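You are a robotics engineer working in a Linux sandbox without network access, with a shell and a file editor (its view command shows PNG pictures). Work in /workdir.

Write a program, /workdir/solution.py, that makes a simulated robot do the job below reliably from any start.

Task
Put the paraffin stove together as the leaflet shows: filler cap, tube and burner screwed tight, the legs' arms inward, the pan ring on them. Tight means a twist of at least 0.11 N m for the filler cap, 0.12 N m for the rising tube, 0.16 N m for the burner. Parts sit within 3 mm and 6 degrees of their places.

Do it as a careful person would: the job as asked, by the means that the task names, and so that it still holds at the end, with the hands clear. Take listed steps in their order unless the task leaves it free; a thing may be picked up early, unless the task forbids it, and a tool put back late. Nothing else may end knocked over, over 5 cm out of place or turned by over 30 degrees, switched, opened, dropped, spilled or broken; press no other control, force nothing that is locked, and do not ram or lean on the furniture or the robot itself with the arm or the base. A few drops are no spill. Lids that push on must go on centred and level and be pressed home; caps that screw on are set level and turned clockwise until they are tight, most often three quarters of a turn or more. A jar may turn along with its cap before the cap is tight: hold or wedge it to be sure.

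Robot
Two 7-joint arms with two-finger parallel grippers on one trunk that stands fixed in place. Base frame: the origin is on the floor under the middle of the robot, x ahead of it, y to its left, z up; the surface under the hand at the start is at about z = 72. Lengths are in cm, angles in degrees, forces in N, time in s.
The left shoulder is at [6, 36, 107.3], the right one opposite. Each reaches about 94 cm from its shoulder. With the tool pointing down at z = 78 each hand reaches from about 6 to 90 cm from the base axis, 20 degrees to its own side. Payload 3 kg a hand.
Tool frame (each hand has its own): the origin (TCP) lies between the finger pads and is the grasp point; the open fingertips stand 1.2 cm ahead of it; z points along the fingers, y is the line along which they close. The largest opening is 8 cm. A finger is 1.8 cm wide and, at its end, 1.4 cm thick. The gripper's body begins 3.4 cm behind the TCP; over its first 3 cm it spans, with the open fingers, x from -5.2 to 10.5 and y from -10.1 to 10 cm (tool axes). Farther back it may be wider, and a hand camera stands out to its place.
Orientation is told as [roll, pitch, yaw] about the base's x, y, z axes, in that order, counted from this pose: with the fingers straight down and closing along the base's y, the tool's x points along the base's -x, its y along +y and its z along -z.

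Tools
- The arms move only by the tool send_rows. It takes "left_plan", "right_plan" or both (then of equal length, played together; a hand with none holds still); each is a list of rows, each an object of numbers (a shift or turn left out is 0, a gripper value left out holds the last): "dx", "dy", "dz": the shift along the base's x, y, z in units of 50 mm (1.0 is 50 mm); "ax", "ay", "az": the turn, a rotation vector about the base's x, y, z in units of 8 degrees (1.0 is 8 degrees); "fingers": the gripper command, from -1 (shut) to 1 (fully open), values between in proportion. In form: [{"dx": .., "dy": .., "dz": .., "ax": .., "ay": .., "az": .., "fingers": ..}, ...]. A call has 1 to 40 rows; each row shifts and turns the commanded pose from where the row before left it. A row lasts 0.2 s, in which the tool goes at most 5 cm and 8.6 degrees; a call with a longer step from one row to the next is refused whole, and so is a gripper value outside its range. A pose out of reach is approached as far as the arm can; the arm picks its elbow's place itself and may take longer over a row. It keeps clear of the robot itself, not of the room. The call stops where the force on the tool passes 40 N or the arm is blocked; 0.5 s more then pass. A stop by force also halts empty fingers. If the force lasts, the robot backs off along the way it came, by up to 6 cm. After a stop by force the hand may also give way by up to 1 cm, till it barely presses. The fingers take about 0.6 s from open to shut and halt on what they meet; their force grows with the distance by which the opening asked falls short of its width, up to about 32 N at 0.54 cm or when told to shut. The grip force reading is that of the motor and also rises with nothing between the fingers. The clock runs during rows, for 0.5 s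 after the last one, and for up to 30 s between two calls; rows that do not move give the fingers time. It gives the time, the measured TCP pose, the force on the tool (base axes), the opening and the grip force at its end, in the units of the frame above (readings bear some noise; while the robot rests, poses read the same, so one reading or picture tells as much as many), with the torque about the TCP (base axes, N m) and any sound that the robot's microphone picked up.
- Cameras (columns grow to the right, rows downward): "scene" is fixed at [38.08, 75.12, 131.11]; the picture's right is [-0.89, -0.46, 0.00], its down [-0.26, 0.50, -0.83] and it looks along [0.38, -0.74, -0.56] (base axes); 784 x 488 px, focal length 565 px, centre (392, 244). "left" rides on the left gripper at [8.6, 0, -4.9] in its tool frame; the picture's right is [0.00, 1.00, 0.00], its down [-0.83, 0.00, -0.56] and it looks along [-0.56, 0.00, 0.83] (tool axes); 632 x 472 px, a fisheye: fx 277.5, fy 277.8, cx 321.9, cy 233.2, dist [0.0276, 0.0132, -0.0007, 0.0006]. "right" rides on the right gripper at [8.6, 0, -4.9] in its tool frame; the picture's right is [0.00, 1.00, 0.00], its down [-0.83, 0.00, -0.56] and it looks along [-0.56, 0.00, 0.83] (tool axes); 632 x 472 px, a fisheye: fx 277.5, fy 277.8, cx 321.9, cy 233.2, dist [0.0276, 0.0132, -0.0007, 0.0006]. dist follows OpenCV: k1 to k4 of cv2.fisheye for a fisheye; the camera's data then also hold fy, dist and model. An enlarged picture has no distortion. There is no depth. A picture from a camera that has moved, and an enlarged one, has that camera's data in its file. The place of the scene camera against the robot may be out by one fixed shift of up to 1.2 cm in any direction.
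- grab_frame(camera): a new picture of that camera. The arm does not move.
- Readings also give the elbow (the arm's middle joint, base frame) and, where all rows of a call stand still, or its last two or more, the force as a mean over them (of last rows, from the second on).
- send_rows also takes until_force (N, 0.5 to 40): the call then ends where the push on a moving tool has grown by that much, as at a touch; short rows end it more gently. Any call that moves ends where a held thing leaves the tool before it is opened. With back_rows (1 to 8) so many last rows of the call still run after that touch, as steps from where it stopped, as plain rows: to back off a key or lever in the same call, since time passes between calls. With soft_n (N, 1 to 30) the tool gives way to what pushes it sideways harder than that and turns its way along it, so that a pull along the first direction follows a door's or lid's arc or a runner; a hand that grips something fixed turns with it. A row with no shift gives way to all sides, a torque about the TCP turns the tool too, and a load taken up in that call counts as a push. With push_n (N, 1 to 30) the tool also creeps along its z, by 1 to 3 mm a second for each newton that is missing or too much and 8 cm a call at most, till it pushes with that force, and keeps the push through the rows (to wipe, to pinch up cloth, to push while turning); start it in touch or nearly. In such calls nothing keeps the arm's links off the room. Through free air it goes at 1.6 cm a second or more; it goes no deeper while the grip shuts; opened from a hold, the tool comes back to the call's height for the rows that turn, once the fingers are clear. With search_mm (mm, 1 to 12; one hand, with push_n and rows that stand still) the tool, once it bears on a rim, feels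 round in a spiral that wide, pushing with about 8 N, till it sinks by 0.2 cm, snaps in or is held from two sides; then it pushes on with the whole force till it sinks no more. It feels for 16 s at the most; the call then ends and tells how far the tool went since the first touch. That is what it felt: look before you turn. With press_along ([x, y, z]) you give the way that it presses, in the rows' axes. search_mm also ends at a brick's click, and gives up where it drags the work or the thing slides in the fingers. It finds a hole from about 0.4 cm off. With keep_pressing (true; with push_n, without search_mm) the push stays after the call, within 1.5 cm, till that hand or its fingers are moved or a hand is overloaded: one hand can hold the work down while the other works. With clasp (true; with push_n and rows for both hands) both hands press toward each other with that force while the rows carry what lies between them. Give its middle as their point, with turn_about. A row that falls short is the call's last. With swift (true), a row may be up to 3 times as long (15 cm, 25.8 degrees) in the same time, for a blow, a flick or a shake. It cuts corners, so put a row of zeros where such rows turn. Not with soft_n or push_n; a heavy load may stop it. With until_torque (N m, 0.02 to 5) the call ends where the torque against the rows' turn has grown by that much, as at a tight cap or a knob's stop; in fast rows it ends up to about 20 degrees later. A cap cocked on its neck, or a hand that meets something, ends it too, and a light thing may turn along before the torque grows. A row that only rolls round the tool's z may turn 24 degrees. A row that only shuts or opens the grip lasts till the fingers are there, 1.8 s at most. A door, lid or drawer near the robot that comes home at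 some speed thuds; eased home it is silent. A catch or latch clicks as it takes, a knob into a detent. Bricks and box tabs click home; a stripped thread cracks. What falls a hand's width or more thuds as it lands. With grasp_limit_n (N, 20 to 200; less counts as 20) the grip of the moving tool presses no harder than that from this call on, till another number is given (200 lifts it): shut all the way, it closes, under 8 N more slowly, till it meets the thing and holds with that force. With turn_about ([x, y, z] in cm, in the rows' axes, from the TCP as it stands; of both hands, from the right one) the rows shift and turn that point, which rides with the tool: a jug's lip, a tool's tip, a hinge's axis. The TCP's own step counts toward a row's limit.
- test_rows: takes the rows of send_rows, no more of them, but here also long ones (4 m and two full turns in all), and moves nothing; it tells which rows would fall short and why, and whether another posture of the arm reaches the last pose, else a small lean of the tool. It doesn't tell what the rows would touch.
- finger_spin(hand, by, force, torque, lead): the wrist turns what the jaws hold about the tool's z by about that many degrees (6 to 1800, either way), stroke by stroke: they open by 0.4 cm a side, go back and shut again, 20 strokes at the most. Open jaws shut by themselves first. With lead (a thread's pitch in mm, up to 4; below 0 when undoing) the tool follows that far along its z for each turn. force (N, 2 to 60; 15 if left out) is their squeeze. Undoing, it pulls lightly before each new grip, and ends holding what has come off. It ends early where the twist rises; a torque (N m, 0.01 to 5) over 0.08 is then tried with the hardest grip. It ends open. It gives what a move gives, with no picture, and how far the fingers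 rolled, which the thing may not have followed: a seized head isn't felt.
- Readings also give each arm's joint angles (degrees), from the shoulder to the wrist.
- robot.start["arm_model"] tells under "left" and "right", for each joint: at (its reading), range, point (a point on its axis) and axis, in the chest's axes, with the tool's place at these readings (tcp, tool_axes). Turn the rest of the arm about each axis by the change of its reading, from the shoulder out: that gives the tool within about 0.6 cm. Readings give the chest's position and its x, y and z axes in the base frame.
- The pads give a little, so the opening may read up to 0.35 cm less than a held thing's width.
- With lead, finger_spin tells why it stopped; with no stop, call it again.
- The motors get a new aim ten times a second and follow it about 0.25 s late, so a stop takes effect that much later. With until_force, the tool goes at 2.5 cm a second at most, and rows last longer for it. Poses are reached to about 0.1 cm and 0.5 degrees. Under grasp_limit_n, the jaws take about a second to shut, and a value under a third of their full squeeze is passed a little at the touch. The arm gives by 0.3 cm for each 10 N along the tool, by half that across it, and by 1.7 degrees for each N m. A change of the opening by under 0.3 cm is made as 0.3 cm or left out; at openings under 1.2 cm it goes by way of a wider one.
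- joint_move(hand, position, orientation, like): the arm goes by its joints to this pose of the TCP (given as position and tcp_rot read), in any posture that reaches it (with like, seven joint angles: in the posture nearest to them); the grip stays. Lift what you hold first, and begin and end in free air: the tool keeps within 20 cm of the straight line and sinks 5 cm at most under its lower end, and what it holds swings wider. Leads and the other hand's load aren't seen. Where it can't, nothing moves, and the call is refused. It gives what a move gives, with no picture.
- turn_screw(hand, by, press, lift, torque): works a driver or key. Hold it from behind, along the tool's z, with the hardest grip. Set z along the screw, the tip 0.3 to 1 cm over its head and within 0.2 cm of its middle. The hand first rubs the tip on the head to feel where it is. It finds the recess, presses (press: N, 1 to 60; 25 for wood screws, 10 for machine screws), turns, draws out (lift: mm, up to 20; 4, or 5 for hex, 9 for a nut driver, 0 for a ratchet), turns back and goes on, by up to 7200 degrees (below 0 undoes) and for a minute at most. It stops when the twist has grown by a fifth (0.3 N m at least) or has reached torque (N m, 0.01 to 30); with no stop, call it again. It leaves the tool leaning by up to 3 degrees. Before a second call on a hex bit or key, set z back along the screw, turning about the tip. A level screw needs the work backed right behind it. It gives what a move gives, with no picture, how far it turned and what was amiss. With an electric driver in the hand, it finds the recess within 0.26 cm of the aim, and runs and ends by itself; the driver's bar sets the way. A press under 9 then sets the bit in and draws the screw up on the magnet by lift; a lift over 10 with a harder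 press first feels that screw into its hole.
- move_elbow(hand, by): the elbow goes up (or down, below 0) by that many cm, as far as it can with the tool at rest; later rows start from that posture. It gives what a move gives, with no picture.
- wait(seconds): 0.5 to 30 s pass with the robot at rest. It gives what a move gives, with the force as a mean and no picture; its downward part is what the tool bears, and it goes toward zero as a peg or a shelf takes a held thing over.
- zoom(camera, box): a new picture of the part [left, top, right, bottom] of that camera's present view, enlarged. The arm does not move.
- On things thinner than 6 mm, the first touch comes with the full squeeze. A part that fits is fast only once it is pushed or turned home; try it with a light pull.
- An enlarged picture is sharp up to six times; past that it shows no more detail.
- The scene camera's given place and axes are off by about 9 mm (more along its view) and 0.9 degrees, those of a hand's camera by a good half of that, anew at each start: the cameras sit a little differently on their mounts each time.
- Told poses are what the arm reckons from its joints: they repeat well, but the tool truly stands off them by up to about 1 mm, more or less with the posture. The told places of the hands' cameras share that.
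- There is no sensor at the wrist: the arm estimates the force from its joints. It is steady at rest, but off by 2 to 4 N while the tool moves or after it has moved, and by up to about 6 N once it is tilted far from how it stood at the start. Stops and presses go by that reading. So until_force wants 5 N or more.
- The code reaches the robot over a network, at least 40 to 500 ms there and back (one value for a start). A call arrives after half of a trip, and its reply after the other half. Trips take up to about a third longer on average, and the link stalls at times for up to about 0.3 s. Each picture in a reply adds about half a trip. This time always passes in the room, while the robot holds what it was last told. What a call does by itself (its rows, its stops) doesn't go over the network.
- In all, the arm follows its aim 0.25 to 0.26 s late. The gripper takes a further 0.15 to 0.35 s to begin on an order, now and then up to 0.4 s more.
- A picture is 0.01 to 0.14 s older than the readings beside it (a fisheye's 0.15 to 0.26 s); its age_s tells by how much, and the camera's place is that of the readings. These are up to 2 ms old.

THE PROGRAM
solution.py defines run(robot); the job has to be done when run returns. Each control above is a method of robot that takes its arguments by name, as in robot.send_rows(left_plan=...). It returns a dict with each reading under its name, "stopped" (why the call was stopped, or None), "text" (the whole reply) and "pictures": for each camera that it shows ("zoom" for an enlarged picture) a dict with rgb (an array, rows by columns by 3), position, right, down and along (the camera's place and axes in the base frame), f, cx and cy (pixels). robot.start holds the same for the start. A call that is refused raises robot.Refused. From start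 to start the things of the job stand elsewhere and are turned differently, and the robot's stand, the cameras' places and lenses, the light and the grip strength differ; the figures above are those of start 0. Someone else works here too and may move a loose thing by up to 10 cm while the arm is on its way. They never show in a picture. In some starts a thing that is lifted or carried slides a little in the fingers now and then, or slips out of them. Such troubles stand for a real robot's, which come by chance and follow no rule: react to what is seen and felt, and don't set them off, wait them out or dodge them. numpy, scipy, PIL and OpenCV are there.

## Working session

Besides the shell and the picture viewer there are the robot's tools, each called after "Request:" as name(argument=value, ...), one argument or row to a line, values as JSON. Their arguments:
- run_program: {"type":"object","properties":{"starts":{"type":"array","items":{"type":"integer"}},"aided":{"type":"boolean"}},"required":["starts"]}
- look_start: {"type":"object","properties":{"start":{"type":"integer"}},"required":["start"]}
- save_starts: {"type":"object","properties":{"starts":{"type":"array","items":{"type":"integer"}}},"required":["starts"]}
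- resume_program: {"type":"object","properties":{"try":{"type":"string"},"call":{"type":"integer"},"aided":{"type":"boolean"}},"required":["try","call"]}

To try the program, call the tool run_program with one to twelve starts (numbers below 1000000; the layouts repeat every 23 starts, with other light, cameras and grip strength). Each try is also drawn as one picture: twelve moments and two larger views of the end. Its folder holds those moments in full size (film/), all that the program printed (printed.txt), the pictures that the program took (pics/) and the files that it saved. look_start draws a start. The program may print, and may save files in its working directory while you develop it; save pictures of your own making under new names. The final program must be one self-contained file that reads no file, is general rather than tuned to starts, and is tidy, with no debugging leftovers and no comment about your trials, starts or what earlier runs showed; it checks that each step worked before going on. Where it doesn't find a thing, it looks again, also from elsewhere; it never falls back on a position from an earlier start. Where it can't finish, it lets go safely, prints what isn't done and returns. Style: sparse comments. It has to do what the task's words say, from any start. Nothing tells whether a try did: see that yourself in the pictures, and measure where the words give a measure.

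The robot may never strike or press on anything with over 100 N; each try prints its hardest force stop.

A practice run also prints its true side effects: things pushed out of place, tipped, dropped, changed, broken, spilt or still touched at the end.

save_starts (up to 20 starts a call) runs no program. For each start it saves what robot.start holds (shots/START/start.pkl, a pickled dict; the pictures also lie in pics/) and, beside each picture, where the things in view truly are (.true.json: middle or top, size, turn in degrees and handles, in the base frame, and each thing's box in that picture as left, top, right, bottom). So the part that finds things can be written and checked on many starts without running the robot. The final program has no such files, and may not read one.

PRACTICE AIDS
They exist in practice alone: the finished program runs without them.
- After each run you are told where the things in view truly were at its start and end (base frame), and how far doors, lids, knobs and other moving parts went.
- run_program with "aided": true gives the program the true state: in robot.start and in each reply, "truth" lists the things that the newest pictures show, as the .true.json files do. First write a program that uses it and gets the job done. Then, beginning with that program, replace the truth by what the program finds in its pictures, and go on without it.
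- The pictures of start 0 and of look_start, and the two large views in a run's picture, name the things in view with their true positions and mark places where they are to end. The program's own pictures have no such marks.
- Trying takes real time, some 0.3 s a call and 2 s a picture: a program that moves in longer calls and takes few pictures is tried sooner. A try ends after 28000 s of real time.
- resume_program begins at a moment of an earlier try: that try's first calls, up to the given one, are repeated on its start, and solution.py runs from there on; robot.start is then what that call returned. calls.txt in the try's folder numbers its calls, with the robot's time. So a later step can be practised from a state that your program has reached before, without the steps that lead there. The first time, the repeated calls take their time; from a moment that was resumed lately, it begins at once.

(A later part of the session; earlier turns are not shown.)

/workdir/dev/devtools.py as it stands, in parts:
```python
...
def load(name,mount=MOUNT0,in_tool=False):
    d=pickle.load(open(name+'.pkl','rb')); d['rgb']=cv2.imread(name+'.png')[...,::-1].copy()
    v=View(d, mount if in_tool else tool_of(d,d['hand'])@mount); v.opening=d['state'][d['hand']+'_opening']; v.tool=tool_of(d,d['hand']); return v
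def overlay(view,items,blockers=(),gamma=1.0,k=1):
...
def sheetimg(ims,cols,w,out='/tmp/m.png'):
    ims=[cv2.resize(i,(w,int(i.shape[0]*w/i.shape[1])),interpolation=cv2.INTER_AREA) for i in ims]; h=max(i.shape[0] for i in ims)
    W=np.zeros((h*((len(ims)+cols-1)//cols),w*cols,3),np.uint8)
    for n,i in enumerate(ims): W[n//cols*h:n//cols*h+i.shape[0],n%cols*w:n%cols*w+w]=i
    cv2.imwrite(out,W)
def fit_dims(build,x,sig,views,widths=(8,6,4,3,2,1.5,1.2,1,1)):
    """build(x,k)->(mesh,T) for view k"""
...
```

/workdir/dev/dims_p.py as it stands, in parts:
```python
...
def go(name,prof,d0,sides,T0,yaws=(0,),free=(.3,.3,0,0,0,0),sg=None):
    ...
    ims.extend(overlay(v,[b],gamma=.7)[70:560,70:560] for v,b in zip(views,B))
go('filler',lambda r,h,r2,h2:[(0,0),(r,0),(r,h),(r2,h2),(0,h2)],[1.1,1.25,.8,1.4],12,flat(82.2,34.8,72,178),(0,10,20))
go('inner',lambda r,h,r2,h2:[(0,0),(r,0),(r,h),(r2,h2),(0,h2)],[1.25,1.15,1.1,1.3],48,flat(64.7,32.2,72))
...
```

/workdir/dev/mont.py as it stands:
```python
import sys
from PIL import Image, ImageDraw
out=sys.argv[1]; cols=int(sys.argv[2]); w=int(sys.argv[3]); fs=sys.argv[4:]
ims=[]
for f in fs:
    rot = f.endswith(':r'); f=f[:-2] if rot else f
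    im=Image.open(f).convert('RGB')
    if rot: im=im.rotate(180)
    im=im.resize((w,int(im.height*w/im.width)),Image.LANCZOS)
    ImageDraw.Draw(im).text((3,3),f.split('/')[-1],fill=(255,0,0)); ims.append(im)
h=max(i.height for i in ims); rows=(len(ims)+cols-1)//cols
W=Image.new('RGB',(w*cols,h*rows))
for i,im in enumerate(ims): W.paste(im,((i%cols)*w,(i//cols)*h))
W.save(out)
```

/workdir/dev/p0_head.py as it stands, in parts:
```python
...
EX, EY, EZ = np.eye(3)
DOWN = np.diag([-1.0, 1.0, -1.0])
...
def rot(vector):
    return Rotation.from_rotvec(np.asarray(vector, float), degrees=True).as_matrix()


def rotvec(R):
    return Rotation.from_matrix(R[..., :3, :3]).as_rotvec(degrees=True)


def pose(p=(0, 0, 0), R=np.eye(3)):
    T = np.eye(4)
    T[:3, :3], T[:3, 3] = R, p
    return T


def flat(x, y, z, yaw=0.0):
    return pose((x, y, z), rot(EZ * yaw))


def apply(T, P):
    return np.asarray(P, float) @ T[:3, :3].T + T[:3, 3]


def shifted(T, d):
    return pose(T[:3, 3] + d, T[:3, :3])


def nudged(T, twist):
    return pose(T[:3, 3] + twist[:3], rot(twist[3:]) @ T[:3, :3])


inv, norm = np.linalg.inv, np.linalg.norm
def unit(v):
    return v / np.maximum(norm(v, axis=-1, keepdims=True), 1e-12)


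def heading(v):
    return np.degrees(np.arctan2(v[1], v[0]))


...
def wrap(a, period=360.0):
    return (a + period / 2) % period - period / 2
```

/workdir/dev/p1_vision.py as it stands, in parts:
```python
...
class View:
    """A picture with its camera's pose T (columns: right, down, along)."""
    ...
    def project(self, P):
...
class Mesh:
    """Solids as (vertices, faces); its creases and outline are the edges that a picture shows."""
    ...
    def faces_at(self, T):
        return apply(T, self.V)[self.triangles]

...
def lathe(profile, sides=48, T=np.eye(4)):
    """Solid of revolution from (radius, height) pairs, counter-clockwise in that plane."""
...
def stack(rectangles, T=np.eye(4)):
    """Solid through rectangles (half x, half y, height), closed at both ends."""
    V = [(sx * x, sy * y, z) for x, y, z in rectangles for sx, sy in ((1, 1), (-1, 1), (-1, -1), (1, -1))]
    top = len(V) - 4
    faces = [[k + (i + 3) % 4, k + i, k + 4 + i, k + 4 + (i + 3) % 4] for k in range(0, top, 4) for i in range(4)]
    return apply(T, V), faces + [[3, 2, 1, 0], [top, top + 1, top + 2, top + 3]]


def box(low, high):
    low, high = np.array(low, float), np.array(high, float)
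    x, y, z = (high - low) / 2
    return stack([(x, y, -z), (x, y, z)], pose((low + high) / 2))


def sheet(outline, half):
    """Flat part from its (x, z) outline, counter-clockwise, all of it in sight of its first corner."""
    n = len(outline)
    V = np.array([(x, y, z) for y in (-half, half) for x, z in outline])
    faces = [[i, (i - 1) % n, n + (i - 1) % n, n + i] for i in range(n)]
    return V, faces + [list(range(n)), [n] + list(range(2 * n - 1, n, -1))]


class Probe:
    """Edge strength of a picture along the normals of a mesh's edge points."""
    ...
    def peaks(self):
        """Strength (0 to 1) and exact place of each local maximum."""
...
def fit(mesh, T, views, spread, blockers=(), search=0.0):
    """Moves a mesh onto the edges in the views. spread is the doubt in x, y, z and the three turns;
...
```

View /tmp/m.png

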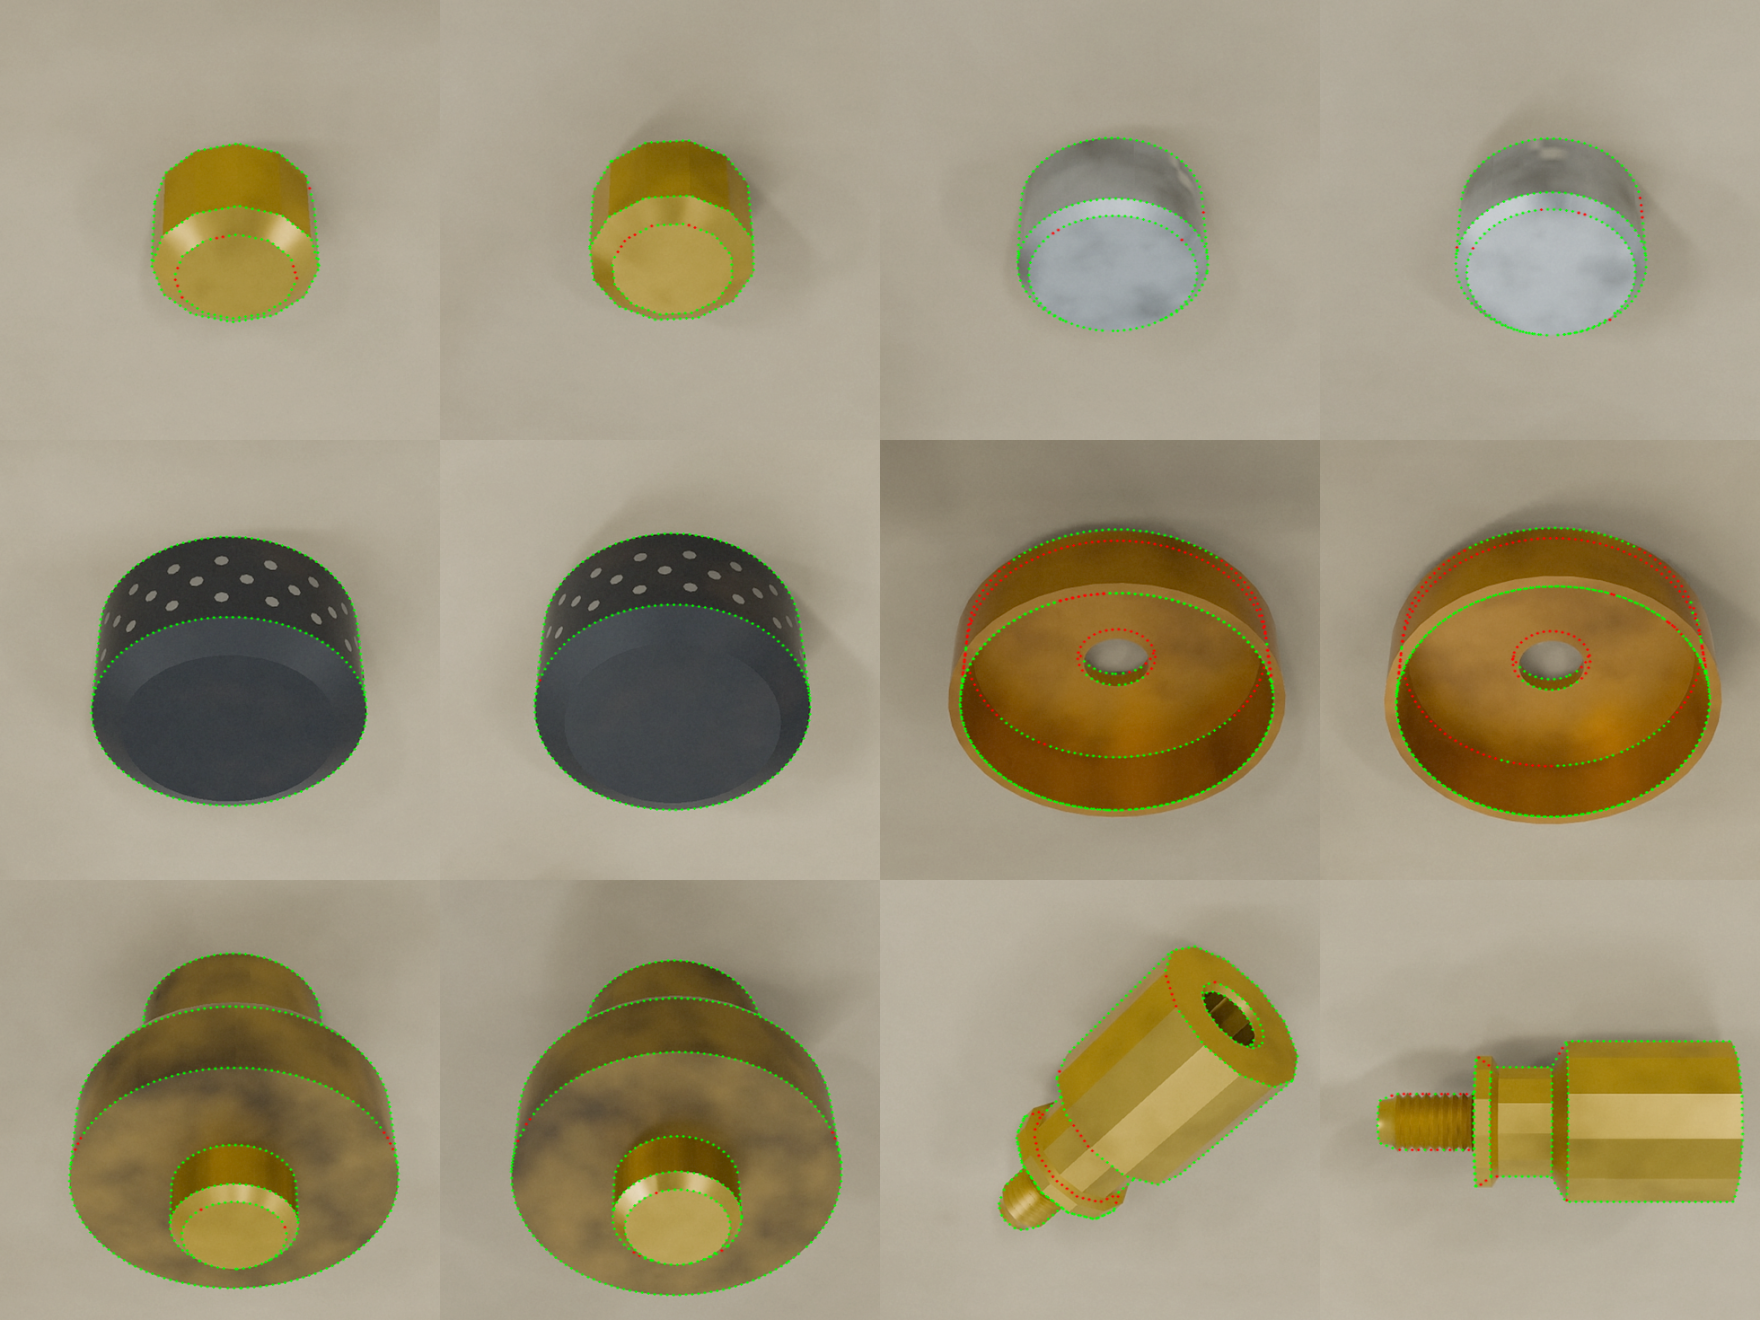

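```bash
cd /workdir/dev; cat >> devtools.py <<'EOF'
def ray(v,uv):
    q=np.r_[(np.array(uv,float)-v.centre)/v.f,1]; return unit(v.T[:3,:3]@q)
def tri(views,uvs):
    A=np.zeros((3,3)); b=np.zeros(3)
    for v,uv in zip(views,uvs):
        r=ray(v,uv); Q=np.eye(3)-np.outer(r,r); A+=Q; b+=Q@v.eye
    return np.linalg.solve(A,b)
def onplane(v,uv,p,n):
    r=ray(v,uv); return v.eye+r*((np.array(p)-v.eye)@n)/(r@n)
EOF
cat > /tmp/t.py <<'EOF'
import sys; sys.path.insert(0,'/workdir/dev')
from devtools import *
D='/workdir/runs/005_start0/'
a,b=load(D+'tank0'),load(D+'tank2')
P={k:tri([a,b],v) for k,v in dict(c=[(299,358),(334,371)],f=[(184,351),(345,451)],s90=[(465,340),(312,180)],s210=[(219,183),(208,413)],s330=[(220,448),(475,389)],pump=[(389,501),(522,230)]).items()}
for k,p in P.items():
    d=p-P['c']; print(k,p,'r',norm(d[:2]).round(2),'ang',(heading(d)+3).round(1))
v=load(D+'legz0'); T=flat(64.7,-5,72,-119); n=T[:3,1]
f=lambda x,y:(631-(x-450)*632/450,631-y*632/450)
for xy in [(553,222),(554,249),(714,274),(714,217),(716,197),(739,174),(773,174),(766,440),(713,440)]:
    print(apply(inv(T),onplane(v,f(*xy),T[:3,3]-0.2*n*np.sign(n[0]),n)))
v=load(D+'legf0'); f=lambda x,y:(631-(x-900)*632/450,631-y*632/450)
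T=flat(69.1,-9,72,-119)
for xy,z in [((1006,355),72),((1254,352),72),((1005,335),72.8),((1256,333),72.8),((1070,205),75.6),((1189,204),75.6),((1069,146),75.6),((1184,146),75.6),((1100,184),75.6),((1155,184),75.6),((1102,166),75.6),((1107,184),75.6),((1149,184),75.6)]:
    print(apply(inv(T),onplane(v,f(*xy),(0,0,z),EZ)))
EOF
python3 /tmp/t.py
python3 - <<'EOF'
import re
s=open('/workdir/dev/dims_p.py').read()
i=s.index("go('filler'")
s=s[:i]+'''go('cup',lambda r0,r,h,r2,r4,h2,r3:[(r3,0),(r0,0),(r,h),(r2,h),(r4,h2),(r3,h2),(r3,0)],[2.15,2.2,1.2,2.05,2.0,.22,.45],48,flat(89.05,18.43,72))
Tt=flat(68.6,41.3,73.06,-38)@pose((0,0,0),rot([0,90,0]))@pose((0,0,-2.35))
go('tube',lambda h3,r3,h4,h5,rs,h6,rt,h7:[(0,1),(.43,1),(.43,.08),(.52,0),(1.1,0),(1.1,2.2),(.75,2.4),(.75,h3),(r3,h4),(r3,h5),(rs,h5),(rs,h6),(rt,h7),(0,h7)],[3.2,.9,3.3,3.5,.38,4.5,.29,4.7],12,Tt,(0,15),free=(.3,.3,.05,0,0,3),sg=[.03]*8)
sheetimg(ims,4,440)
'''
open('/workdir/dev/dims_p2.py','w').write(s)
EOF
python3 dims_p2.py
```

```text
c [77.764  6.19  79.518] r 0.0 ang 3.0
f [77.57   1.66  79.245] r 4.53 ang -89.5
s90 [78.065 13.248 77.037] r 7.06 ang 90.6
s210 [71.325  3.043 76.998] r 7.17 ang -150.9
s330 [83.794  2.205 76.722] r 7.23 ang -30.5
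pump [85.623 10.223 78.003] r 8.83 ang 30.2
[-2.016 -0.2   15.878]
[-2.022 -0.2   15.375]
[ 0.904 -0.2   14.883]
[ 0.887 -0.2   15.955]
[ 0.916 -0.2   16.319]
[ 1.316 -0.2   16.728]
[ 1.917 -0.2   16.725]
[ 1.991 -0.2   11.442]
[ 0.941 -0.2   11.448]
[-2.89  -7.922  0.   ]
[ 3.083 -7.863  0.   ]
[-2.886 -8.031  0.8  ]
[ 3.051 -8.004  0.8  ]
[-1.335 -6.65   3.6  ]
[ 1.456 -6.634  3.6  ]
[-1.347 -4.475  3.6  ]
[ 1.524 -4.496  3.6  ]
[-0.612 -5.912  3.6  ]
[ 0.706 -5.921  3.6  ]
[-0.545 -5.249  3.6  ]
[-0.444 -5.913  3.6  ]
[ 0.562 -5.92   3.6  ]
cup 0.89 [2.23  2.235 1.026 2.077 1.975 0.114 0.453] pose [89.23  18.434 71.98 ] [ 0.     0.     0.     0.    -0.034 -0.101  0.04 ] 
   sd [0.003 0.001 0.004 0.001 0.002 0.005 0.002]
tube 0.861 [3.202 0.899 3.399 3.4   0.387 4.492 0.292 4.701] pose [66.707 42.779 73.123] [ 0.     0.     0.206 14.209  0.015 -0.024 -0.008] 
   sd [0.003 0.003 0.003 0.003 0.003 0.019 0.007 0.006]
```

```bash
cd /workdir/dev; python3 - <<'EOF'
s=open('/workdir/dev/dims_p.py').read()
i=s.index("go('filler'")
s=s[:i]+'''go('cup',lambda r0,r,h,r2,r4,h2,r3:[(r3,0),(r0,0),(r,h),(r2,h),(r4,h2),(r3,h2),(r3,0)],[2.1,2.2,1.2,2.05,2.0,.22,.45],48,flat(89.05,18.43,72),sg=[.05,.05,.0,.05,.05,.05,.05])
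pickle.dump(ims,open('/tmp/cup.pkl','wb'))
'''
open('/workdir/dev/dims_p2.py','w').write(s)
EOF
python3 dims_p2.py
cat > dims_t.py <<'EOF'
from devtools import *
D='../runs/005_start0/'
names=['tank0','tank1','tank2','tank3','tank4','tank5','tankz0','tankz1','tankz4']
views=[load(D+n) for n in names]; grp=[0,1,2,3,4,5,0,1,4]
P=dict(Rs=7.1,sx=1.0,sy=.48,sh=5.0,ix=.85,iy=.36,jx=.68,jy=.27,jd=.3,rb=1.2,hb=6.5,rs=.38,hs=7.3,rt=.27,ht=7.5,Rf=4.5,rf=1.0,hf=6.8,rfs=.48,hfs=7.8,rft=.37,hft=8.05,
  R=6.05,z0=0.9,z1=4.0,r2=5.8,z2=4.9,r3=5.2,z3=5.5,r4=4.2,z4=5.85)
keys=list(P)
def tank(**k):
    globals().update(k)
    S=[lathe([(0,z0),(R,z0),(R,z1),(r2,z2),(r3,z3),(r4,z4),(2.5,6.05),(0,6.1)]),
       lathe([(0,6.0),(rb,6.0),(rb,hb),(rs,hb),(rs,hs),(rt,ht),(0,ht)],24),
       lathe([(0,5.3),(rf,5.3),(rf,hf),(rfs,hf),(rfs,hfs),(rft,hft),(0,hft)],24,pose((0,-Rf,0)))]
    for a in(90,210,330):
        S.append(stack([(sx,sy,0),(sx,sy,sh),(ix,iy,sh),(jx,jy,sh-jd),(jx,jy,2)],flat(0,0,0,a)@pose((Rs,0,0))))
    return Mesh(*S)
n=len(keys); cache={}
def build(x,k):
    key=tuple(x[:n])
    if key not in cache: cache[key]=tank(**dict(zip(keys,x[:n])))
    T=flat(77.76+x[n],6.19+x[n+1],72,-3+x[n+2]); g=grp[k]
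    T=shifted(T,x[n+3+3*g:n+6+3*g])
    v=views[k]; C=nudged(np.eye(4),x[-6:])
    return cache[key], v.tool@inv(C)@inv(v.tool)@T
x=np.array(list(P.values())+[0]*(3+18+6),float)
sig=[.15]*n+[.3,.3,2]+[.02]*18+[.1,.1,.05,.15,.15,.15]
x,sc,sd=fit_dims(build,x,sig,views,(6,4,3,2,1.5,1,1))
print(sc,{k:round(float(v),3) for k,v in zip(keys,x)}); print(x[n:n+3],x[n+3:n+21].reshape(-1,3),x[-6:],sd[-6:])
ims=[overlay(views[k],[build(x,k)],gamma=.8) for k in(0,2,4,7)]
sheetimg(ims+pickle.load(open('/tmp/cup.pkl','rb')),3,600)
EOF
time python3 dims_t.py
```

```text
cup 0.829 [2.069 2.202 1.2   2.047 1.946 0.3   0.446] pose [89.054 18.433 71.975] [ 0.     0.     0.     0.    -0.001 -0.016  0.049] 
   sd [0.002 0.001 0.    0.001 0.002 0.003 0.002]
0.6585647169242497 {'Rs': 7.048, 'sx': 0.846, 'sy': 0.553, 'sh': 4.924, 'ix': 0.851, 'iy': 0.414, 'jx': 0.63, 'jy': 0.368, 'jd': 0.362, 'rb': 1.206, 'hb': 6.516, 'rs': 0.395, 'hs': 7.747, 'rt': 0.244, 'ht': 7.454, 'Rf': 4.299, 'rf': 1.101, 'hf': 7.121, 'rfs': 0.481, 'hfs': 7.849, 'rft': 0.395, 'hft': 8.019, 'R': 6.203, 'z0': 1.353, 'z1': 4.416, 'r2': 6.059, 'z2': 5.043, 'r3': 5.055, 'z3': 5.952, 'r4': 4.2, 'z4': 5.85}
[-0.048 -0.031 -0.16 ] [[ 0.008 -0.007 -0.016]
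 [ 0.01   0.023  0.036]
 [-0.011  0.004  0.017]
 [-0.016 -0.002  0.006]
 [ 0.002 -0.007 -0.004]
 [ 0.006 -0.011 -0.032]] [ 0.005 -0.004  0.054  0.003  0.01   0.141] [0.026 0.014 0.042 0.016 0.017 0.059]
real	0m5.694s
user	0m7.731s
sys	0m0.092s
```

View /tmp/m.png

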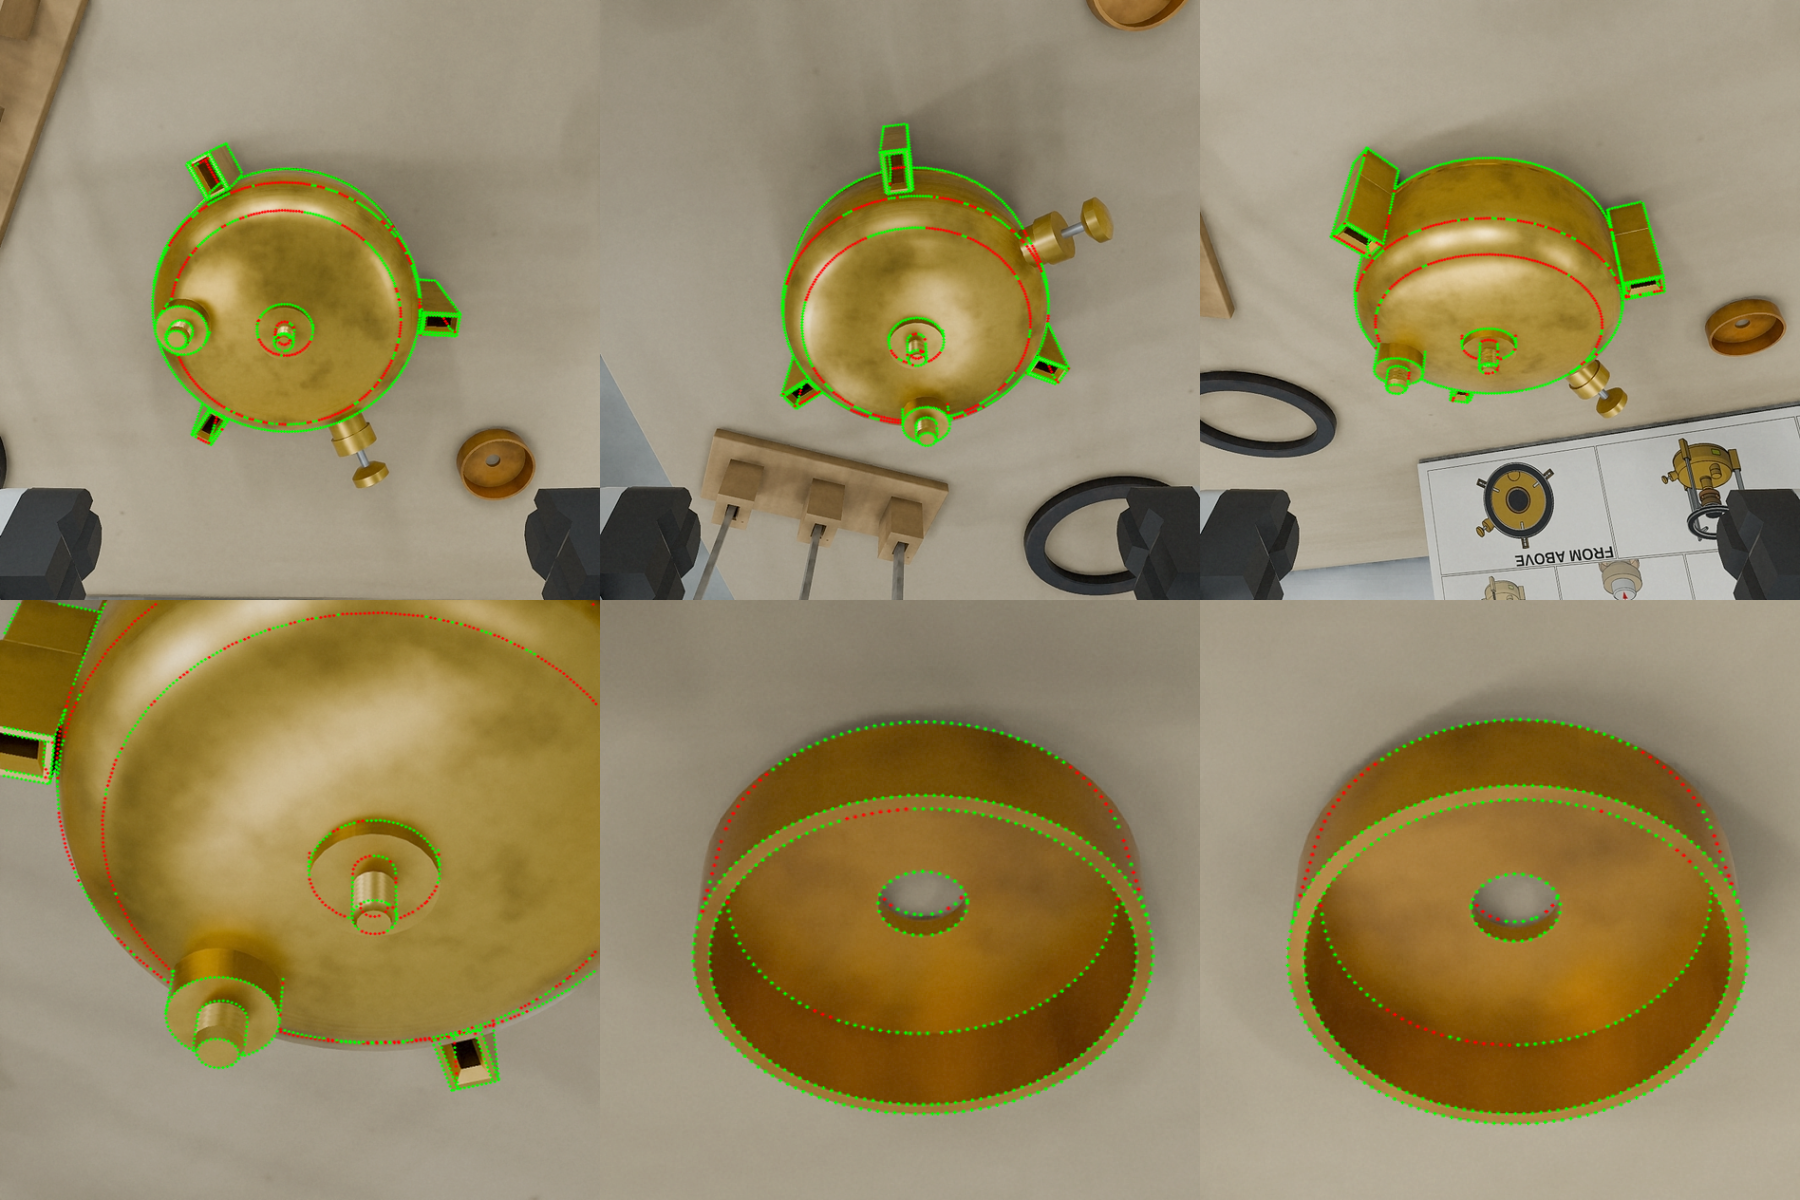

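```bash
cd /workdir/dev; cat > p2_models.py <<'EOF'
# ---------------------------------------------------------------- shapes of the things

SOCKET_RADIUS, SOCKET_TOP, SOCKET_ANGLES = 7.05, 4.9, (90, 210, 330)
FILLER_AT = (0.0, -4.3)


def tank_mesh():
    dome = [(4.2 + 2.0 * np.cos(t), 4.1 + 1.9 * np.sin(t)) for t in np.linspace(0, 1.45, 7)]
    pump = flat(0, 0, 0, 30) @ pose((5.2, 0, 4.6), rot((0, 70, 0)))
    return Mesh(
        lathe([(0, 1.35), (6.2, 1.35)] + dome + [(0, 6.15)]),
        lathe([(0, 6), (1.2, 6), (1.2, 6.5), (0.39, 6.5), (0.39, 7.3), (0.28, 7.5), (0, 7.5)], 24),
        lathe([(0, 5.3), (1.1, 5.3), (1.1, 7.1), (0.48, 7.1), (0.48, 7.85), (0.39, 8.05), (0, 8.05)], 24, pose((*FILLER_AT, 0))),
        *[stack([(0.85, 0.55, 0), (0.85, 0.55, SOCKET_TOP), (0.8, 0.42, SOCKET_TOP), (0.6, 0.3, 4.6), (0.6, 0.3, 2)],
                flat(0, 0, 0, a) @ pose((SOCKET_RADIUS, 0, 0))) for a in SOCKET_ANGLES])


def pad_edges(opening):
    lines = []
    for side in (1, -1):
        for ends in (((0.741, 0.15, 1.083), (0.741, 0.85, 1.083)), ((0.865, 0.954, 0.85), (0.865, 0.954, -0.45)),
                     ((0.78, 0.811, -0.584), (-0.72, 0.811, -0.584)), ((-0.807, 0.12, -0.584), (-0.807, 0.75, -0.584))):
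            lines.append([(x, side * (opening / 2 + y), z) for x, y, z in ends])
    return Mesh(wires=lines)


def finger_faces(opening):
    """Slightly oversized fingers and palm, as what hides things from the hand's camera."""
    solids = [box((-2.2, -10.2, -10), (2.2, 10.2, -3.3))]
    for side in (1, -1):
        for low, high in (((-0.95, -0.04, -0.66), (0.95, 1.6, 1.3)), ((-1.0, 0.75, -1.6), (1.0, 2.4, -0.5)),
                          ((-1.1, 1.2, -3.4), (1.1, 2.9, -1.5))):
            y = sorted(side * (opening / 2 + v) for v in (low[1], high[1]))
            solids.append(box((low[0], y[0], low[2]), (high[0], y[1], high[2])))
    return Mesh(*solids).faces_at(np.eye(4))


PROFILES = {
    "filler cap": (12, [(0, 1.0), (0.52, 1.0), (0.52, 0), (1.1, 0), (1.1, 1.2), (0.8, 1.4), (0, 1.4)]),
    "rising tube": (12, [(0, 1.2), (0.43, 1.2), (0.43, 0.08), (0.52, 0), (1.1, 0), (1.1, 2.2), (0.75, 2.4), (0.75, 3.2),
                         (0.9, 3.2), (0.9, 3.4), (0.385, 3.4), (0.385, 4.5), (0.29, 4.7), (0, 4.7)]),
    "spirit cup": (48, [(0.45, 0), (2.0, 0), (2.2, 0.2), (2.2, 1.2), (2.05, 1.2), (2.05, 0.4), (1.9, 0.25), (0.45, 0.25), (0.45, 0)]),
    "burner": (48, [(0, 1.2), (0.43, 1.2), (0.43, 0), (1.3, 0), (1.3, 1.6), (2.1, 2.1), (2.1, 3.2), (0.8, 3.2), (0.8, 3.85),
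                    (0.65, 4.0), (0, 4.0)]),
    "inner cap": (48, [(0, 1.0), (0.9, 1.0), (0.9, 0), (1.25, 0), (1.25, 1.15), (1.1, 1.3), (0, 1.3)]),
    "outer cap": (48, [(0, 1.5), (1.4, 1.5), (1.4, 0), (1.8, 0), (1.8, 1.55), (1.4, 1.8), (0, 1.8)]),
    "pan ring": (96, [(4.8, 0), (6.1, 0), (6.1, 0.9), (4.8, 0.9), (4.8, 0)]),
}
MESHES = {name: Mesh(lathe(profile, sides)) for name, (sides, profile) in PROFILES.items()}
MESHES["tank"] = tank_mesh()
MESHES["leg"] = Mesh(sheet([(-0.5, 14.2), (-0.5, 0), (0.5, 0), (0.5, 16), (-0.1, 16), (-0.5, 15.6), (-0.5, 15.2),
                            (-3.4, 15.2), (-3.4, 14.7)], 0.2))


EOF
cat > p3_arm.py <<'EOF'
# ---------------------------------------------------------------- one arm

SHOULDERS = {"left": np.array([6.0, 36.0, 107.3]), "right": np.array([6.0, -36.0, 107.3])}
ROLL_RANGE = {"left": (-195.0, 105.0), "right": (-105.0, 195.0)}
FULL_REACH = 71.9


def wrist(side, p, z):
    """Distance from the shoulder to the wrist, and the way from the tool's axis to the wrist."""
    to_shoulder = SHOULDERS[side] - (p - 20.7 * z)
    way = unit(to_shoulder - (to_shoulder @ z) * z)
    return norm(to_shoulder - 8.8 * way), way


def roll_of(side, T):
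    """The last joint's angle, roughly, counted anticlockwise from above."""
    z, way = T[:3, 2], wrist(side, T[:3, 3], T[:3, 2])[1]
    middle = np.mean(ROLL_RANGE[side])
    return middle + wrap(np.degrees(np.arctan2(-np.cross(way, T[:3, 0]) @ z, way @ T[:3, 0])) - middle)


def with_roll(side, p, z, roll):
    x = rot(-z * roll) @ wrist(side, p, z)[1]
    return pose(p, np.column_stack([x, np.cross(z, x), z]))


class Arm:
    def __init__(self, robot, side, readings):
        self.robot, self.side, self.readings = robot, side, readings
        self.aim = self.T
        picture = robot.start["pictures"][side]
        self.mount = inv(self.T) @ pose(picture["position"], Rotation.from_matrix(
            np.column_stack([picture["right"], picture["down"], picture["along"]])).as_matrix())
        self.lens = View(picture, np.eye(4))

    def reading(self, name):
        return np.array(self.readings[f"{self.side}_{name}"], float)

    @property
    def T(self):
        return pose(self.reading("position"), Rotation.from_euler("xyz", self.reading("tcp_rot"), degrees=True).as_matrix() @ DOWN)

    @property
    def opening(self):
        return float(self.reading("opening"))

    def call(self, name, **arguments):
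        reply = getattr(self.robot, name)(**arguments)
        self.readings.update(reply)
        return reply

    def rows(self, poses, opening=None):
        rows, last = [], self.aim
        for T in poses:
            step = np.r_[(T[:3, 3] - last[:3, 3]) / 5, rotvec(T @ last.T if False else T[:3, :3] @ last[:3, :3].T) / 8]
            rows.append(dict(zip(("dx", "dy", "dz", "ax", "ay", "az"), map(float, step))))
            last = T
        if opening is not None:
            rows[0]["fingers"] = float(np.clip(opening / 4 - 1, -1, 1))
        return rows

    def follow(self, poses, opening=None, **options):
        """Sends the tool through the poses; returns why it stopped early, if it did."""
        for i in range(0, len(poses), 40):
            part = poses[i:i + 40]
            stopped = self.call("send_rows", **{f"{self.side}_plan": self.rows(part, opening)}, **options)["stopped"]
            off = inv(part[-1]) @ self.T
            self.aim = self.T if stopped or norm(off[:3, 3]) > 1.0 or norm(rotvec(off)) > 4 else part[-1]
            if stopped:
                return stopped
        return None

    def between(self, A, B, step=4.0, turn=7.5):
        """Poses from A to B on a straight line, the last joint keeping within its range."""
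        rolls = roll_of(self.side, A), roll_of(self.side, B)

        def at(s):
            p = A[:3, 3] + s * (B[:3, 3] - A[:3, 3])
            return with_roll(self.side, p, unit(A[:3, 2] + s * (B[:3, 2] - A[:3, 2])), rolls[0] + s * (rolls[1] - rolls[0]))

        def straight(s):
            return nudged(A, s * np.r_[B[:3, 3] - A[:3, 3], rotvec(B[:3, :3] @ A[:3, :3].T)])

        if abs(rolls[1] - rolls[0]) < 60:
            at = straight
        count = max(1, int(np.ceil(norm(B[:3, 3] - A[:3, 3]) / step)))
        while True:
            poses = [at(s) for s in np.linspace(0, 1, count + 1)]
            widest = max(norm(rotvec(P[:3, :3] @ Q[:3, :3].T)) for P, Q in zip(poses, poses[1:]))
            if widest <= turn:
                return poses[1:]
            count = max(count + 1, int(count * widest / turn))

    def go(self, *targets, opening=None, step=4.0, turn=7.5, **options):
        poses = []
        for T in targets:
            poses += self.between(poses[-1] if poses else self.aim, T, step, turn)
        return self.follow(poses, opening, **options)

    def grip(self, opening, **options):
        self.follow([self.aim], opening, **options)

    def frame(self):
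        return View(self.call("grab_frame", camera=self.side)["pictures"][self.side], self.T @ self.mount)

    def look(self, point, radius):
        """An enlarged picture of a ball around a point in the base frame."""
        camera = self.T @ self.mount
        q = apply(inv(camera), point)
        u, v = self.lens.project(q) + 0.5
        half = float(np.clip(self.lens.f[0] * np.arcsin(min(radius / norm(q), 0.8)), 53, 200))
        u, v = float(np.clip(u, half, 632 - half)), float(np.clip(v, half, 472 - half))
        reply = self.call("zoom", camera=self.side, box=[u - half, v - half, u + half, v + half])
        return View(reply["pictures"]["zoom"], camera)

    def blockers(self):
        return apply(self.T, finger_faces(self.opening))

    def calibrate(self):
        """Finds the camera's true seat on the hand from its view of the open finger pads."""
        T = self.T
        views = [self.look(apply(T, (0, side * (self.opening / 2 + 0.5), 0.2)), 2.4) for side in (1, -1)]
        pads, best = pad_edges(self.opening), (T, 0.0)
        for depth in (0, 0.6, -0.6):
            start = T @ pose(depth * unit(self.mount[:3, 3]))
            found = fit(pads, start, views, (1, 1, 1, 1.5, 1.5, 1.5), search=1.0)
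            best = max(best, fit(pads, found[0], views, (1, 1, 1, 1.5, 1.5, 1.5)), key=lambda f: f[1])
            if best[1] > 0.9:
                break
        if best[1] > 0.7:
            self.mount = inv(best[0]) @ T @ self.mount
        return best[1]


EOF
sed -i 's/rotvec(T @ last.T if False else T\[:3, :3\] @ last\[:3, :3\].T)/rotvec(T[:3, :3] @ last[:3, :3].T)/' p3_arm.py
cat > dbg.py <<'EOF'
import pickle
from PIL import Image
np.set_printoptions(precision=3,suppress=True,linewidth=170)
def save(name,view,arm=None,items=(),blockers=()):
    d=dict(view.picture); d['T']=view.T
    if arm is not None: d['tool']=arm.T; d['opening']=arm.opening
    d['items']=[(n,T) for n,T in items]
    pickle.dump(d,open(name+'.pkl','wb'))
    im=view.rgb.copy()
    for n,T in items:
        p=Probe(MESHES[n],T,view,3,blockers)
        if len(p.P):
            st,pl=p.peaks(); q=(st*np.exp(-.5*(pl/1.5)**2)).max(1)
            for uv,s in zip(p.uv,q): cv2.circle(im,tuple(np.rint(uv*16).astype(int)),14,(0,255,0) if s>.4 else (255,0,0),-1,cv2.LINE_AA,4)
    Image.fromarray(im).save(name+'.png')
def show(a,tag=''):
    L=a.readings; h=a.side
    print(tag,'t',L['time_s'],'p',L[h+'_position'],'rot',L[h+'_tcp_rot'],'F',L[h+'_force'],'T',L[h+'_ft_torque'],'open',L[h+'_opening'],'gf',L[h+'_grasp_force'],'q7',L[h+'_joint angles'][6])
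def extra(reply):
    return [l for l in reply['text'].split('\n') if not l.startswith(('left_','right_','chest','time_s'))]
def truth(readings,name): return [t for t in readings['truth'] if t['name']==name]
def tank_truth(t):
    T=flat(t['centre'][0],t['centre'][1],72,t['yaw']); return T@pose((-.64,-.85,0))
def view_pose(P,dist,elev,az):
    R=rot(EZ*az)@rot(EY*-(90-elev-34.2))@DOWN
    d=rot(EZ*az)@np.array([np.cos(np.radians(elev)),0,-np.sin(np.radians(elev))])
    return pose(np.array(P)-dist*d-R@np.array([8.6,0,-4.9]),R)
def down(p,yaw=0): return pose(p,rot(EZ*yaw)@DOWN)
EOF
cat > e4.py <<'EOF'
def run(robot):
    rd=dict(robot.start); L,R=Arm(robot,'left',rd),Arm(robot,'right',rd)
    tr={t['name']:t for t in robot.start['truth']}
    for a in(L,R):
        m=a.mount; s=a.calibrate(); d=inv(m)@a.mount; print(a.side,s,d[:3,3],rotvec(d))
    R.go(down((50,-40,105))); print(extra(rd))
    Tt=tank_truth(tr['stove tank'])
    L.go(view_pose(apply(Tt,(0,0,5)),22,60,-20))
    v=L.look(apply(Tt,(0,0,4)),9); Tt,s=fit(MESHES['tank'],Tt,[v],(.5,.5,.05,0,0,2),search=.5); print('tank',Tt[:3,3],heading(Tt[:3,0]),s); save('tank',v,L,[('tank',Tt)])
    for k,(el,az,P,r,dist) in enumerate([(75,-20,apply(Tt,(-6.1,-3.5,4.9)),2,13),(35,-30,apply(Tt,(-6.1,-3.5,3)),3.5,15),(25,-40,apply(Tt,(0,0,4)),9,22),(28,-40,apply(Tt,(0,-2,7)),3.5,17),(30,-85,apply(Tt,(7,4,5)),4,17)]):
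        L.go(shifted(L.aim,EZ*4),view_pose(P,dist,el,az)); save(f'tk{k}',L.look(P,r),L,[('tank',Tt)])
    c=tr['filler cap']['centre']; T=flat(c[0],c[1],72,tr['filler cap']['yaw'])
    L.go(shifted(L.aim,EZ*8),down((c[0],c[1],80)),opening=4.5)
    v=L.look(c,2); T,s=max((fit(MESHES['filler cap'],T@flat(0,0,0,y),[v],(.3,.3,.03,0,0,8),search=.3) for y in(0,10,20)),key=lambda f:f[1]); print('filler',T[:3,3],heading(T[:3,0]),s,tr['filler cap'])
    yaw=wrap(heading(T[:3,0]),30)
    L.go(down(T[:3,3]+EZ*1.4,yaw),step=2); show(L,'at'); L.grip(0); show(L,'gripped')
    H=inv(L.T)@T
    L.go(shifted(L.aim,EZ*3),step=1); show(L,'lifted')
    v=L.look(apply(L.T@H,(0,0,.7)),2); T2,s=fit(MESHES['filler cap'],L.T@H,[v],(.2,.2,.2,3,3,5),[L.blockers()],search=.2); H2=inv(L.T)@T2; print('held',H[:3,3],H2[:3,3],rotvec(inv(H)@H2),s); save('held',v,L,[('filler cap',T2)],[L.blockers()])
    S=apply(Tt,(*FILLER_AT,8.05))
    G=down(S+EZ*(H2[2,3]+1.5),80)
    L.go(shifted(L.aim,EZ*8),G)
    v=L.look(S,5); Tt2,s=fit(MESHES['tank'],Tt,[v],(.3,.3,.05,0,0,1),[L.blockers(),MESHES['filler cap'].faces_at(L.T@H2)],search=.2); print('tank',Tt2[:3,3],heading(Tt2[:3,0]),s); save('over',v,L,[('tank',Tt2),('filler cap',L.T@H2)],[L.blockers()])
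    S=apply(Tt2,(*FILLER_AT,8.05)); err=S-(L.T@H2)[:3,3]; err[2]=-1.2
    L.go(shifted(L.aim,err),step=.5); show(L,'above'); print('off',(L.T@H2)[:3,3]-S)
    print(L.go(shifted(L.aim,-EZ*1.2),step=.1,until_force=6)); show(L,'touch'); print('off',(L.T@H2)[:3,3]-S)
    save('touch',L.look(S,3),L)
    for i in range(4):
        r=L.call('finger_spin',hand='left',by=720,force=15,torque=0.16,lead=1.25); show(L,'spin'); print(extra(r)); L.aim=L.T
        v=L.look(S,3); Tt2,s=fit(MESHES['tank'],Tt2,[v],(.3,.3,.05,0,0,3),[L.blockers()],search=.2); print('tank',Tt2[:3,3],heading(Tt2[:3,0]),s);save(f'spin{i}',v,L)
        if r['stopped']: break
    L.go(shifted(L.aim,EZ*5)); save('end',L.look(S,3),L); print(truth(rd,'filler cap'))
EOF
cat p0_head.py p1_vision.py p2_models.py p3_arm.py dbg.py e4.py > ../solution.py
```

```text
(no output)
```

Request:
run_program(
  starts=[7],
  aided=true,
)

```text
start 7: the program ran to its end; ended at 155 s after 34 calls; force stops 0; side effects: none; picture: runs/006_start7/film.png
truly, at the start (base frame, cm): stove tank middle [72.4, 8.8, 76.0], turned -27.0 degrees; stove leg middle [71.4, -7.9, 80.8], turned -78.0 degrees; stove leg middle [76.8, -6.7, 80.8], turned -78.0 degrees; stove leg middle [82.2, -5.6, 80.8], turned -78.0 degrees; pan ring middle [72.1, -25.9, 72.4], turned 118.0 degrees; spirit cup middle [69.2, 30.6, 72.6], turned 67.0 degrees; inner burner cap middle [58.9, 22.1, 72.6], turned 179.0 degrees; outer burner cap middle [81.1, 43.7, 72.9], turned -12.0 degrees; filler cap middle [72.4, 40.5, 72.7], turned 168.0 degrees; rising tube middle [76.5, 27.4, 73.1], turned 82.0 degrees; burner middle [63.3, 39.7, 74.0], turned -34.0 degrees; leg holder middle [77.3, -8.1, 73.8], turned -78.0 degrees
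truly, at the end (base frame, cm): stove tank middle [70.3, -0.2, 76.0], turned -167.0 degrees; stove leg middle [71.4, -8.7, 80.8], turned -76.0 degrees; stove leg middle [76.7, -7.2, 80.8], turned -76.0 degrees; stove leg middle [82.1, -5.9, 80.8], turned -76.0 degrees; pan ring middle [72.1, -25.9, 72.4], turned 118.0 degrees; spirit cup middle [69.2, 30.6, 72.6], turned 67.0 degrees; inner burner cap middle [58.9, 22.1, 72.6], turned 179.0 degrees; outer burner cap middle [81.1, 43.7, 72.9], turned -12.0 degrees; filler cap middle [69.7, 5.0, 79.9], turned 106.0 degrees; rising tube middle [76.5, 27.4, 73.1], turned 82.0 degrees; burner middle [63.3, 39.7, 74.0], turned -34.0 degrees; leg holder middle [77.4, -8.8, 73.8], turned -76.0 degrees; leaflet middle [105.4, 6.4, 85.3], turned -90.0 degrees; sheave middle [61.5, -56.5, 72.8], turned -90.0 degrees; middle plate middle [72.0, -59.3, 73.6], turned -90.0 degrees; sheave middle [61.5, -66.5, 72.8], turned -90.0 degrees
left 0.9549517983913582 [-0.067 -0.034  1.172] [0.21  0.648 0.077]
right 0.9592281809099623 [ 0.108  0.612 -0.537] [ 0.38  -0.489  0.153]
["right joints allow a turn about the tool's z of: [130.0, -250.0]"]
tank [71.418  8.477 72.088] -26.978611200400795 0.7282530240022725
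filler [72.375 40.426 71.998] -177.01509455077598 0.9294955992133755 {'name': 'filler cap', 'centre': [72.4, 40.5, 72.7], 'size': [2.2, 2.2, 1.4], 'yaw': 168.0, 'tilt': 0, 'foot_top_z': [72.0, 73.4]}
at t 28.4 p [72.35, 40.41, 73.49] rot [-0.2, 0.2, 3.1] F [-0.2, 0.5, 1.3] T [-0.07, -0.12, 0.14] open 4.49 gf 0.0 q7 11.2
gripped t 30.4 p [72.42, 40.48, 73.42] rot [-0.2, 0.2, 3.1] F [-0.9, 0.2, 0.2] T [-0.05, -0.11, 0.08] open 2.06 gf 35.1 q7 11.1
lifted t 31.9 p [72.35, 40.44, 76.43] rot [-0.2, 0.3, 3.1] F [-1.3, 0.1, -0.5] T [0.2, -0.07, -0.03] open 2.06 gf 34.7 q7 10.6
held [ 0.043 -0.046  1.422] [0.009 0.    1.445] [-0.07   0.081  0.13 ] 0.9306811408489557
tank [71.402  8.423 72.09 ] -26.90026545159844 0.7916343164006258
above t 38.3 p [69.47, 4.54, 81.99] rot [0.0, 0.2, 80.1] F [0.2, 1.2, -0.4] T [-0.02, -0.12, 0.12] open 2.06 gf 34.8 q7 110.2
off [ 0.011 -0.063  0.406]
stopped in row 13 (left hand): the force on the tool changed by as much as was asked; the commanded pose now lies on the row's line, as far along as the tool got
touch t 41.7 p [69.42, 4.52, 81.1] rot [0.0, 0.2, 80.2] F [-0.7, 2.2, 1.8] T [-0.24, -0.1, 0.28] open 2.06 gf 34.4 q7 110.3
off [-0.039 -0.083 -0.484]
spin t 83.9 p [69.31, 4.66, 80.8] rot [0.3, -0.3, -100.3] F [-0.1, 0.3, -0.4] T [0.12, -0.07, 0.15] open 3.28 gf 0.0 q7 -60.7
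['fingers rolled: 720.0', 'strokes: 5']
tank [71.203  8.386 72.148] -26.43879063354761 0.4787012536236607
spin t 152.4 p [69.48, 4.75, 80.58] rot [0.0, 0.2, -146.8] F [-1.1, 0.6, 1.5] T [-0.05, -0.07, 0.15] open 3.32 gf 0.0 q7 -105.0
['fingers rolled: 496.0', 'strokes: 9', 'stopped: the twist at the wrist rose to the torque asked for']
tank [70.963  8.381 72.154] -27.162601489856566 0.16469733919841173
[{'name': 'filler cap', 'centre': [69.7, 5.0, 79.9], 'size': [2.2, 2.2, 1.4], 'yaw': 106.0, 'tilt': 0, 'foot_top_z': [79.2, 80.6]}]
```

```bash
cd /workdir/runs/006_start7; tail -16 calls.txt; python3 ../../dev/mont.py /tmp/m.png 4 450 tk0.png:r tk1.png:r tk2.png:r tk3.png:r tk4.png:r held.png:r over.png:r touch.png:r
```

```text
19 25.8 s zoom
20 28.4 s send_rows
21 30.4 s send_rows
22 31.9 s send_rows
23 32.2 s zoom
24 36.1 s send_rows
25 36.4 s zoom
26 38.3 s send_rows
27 41.7 s send_rows
28 42.0 s zoom
29 83.9 s finger_spin
30 84.2 s zoom
31 152.4 s finger_spin
32 152.8 s zoom
33 154.6 s send_rows
34 154.9 s zoom
```

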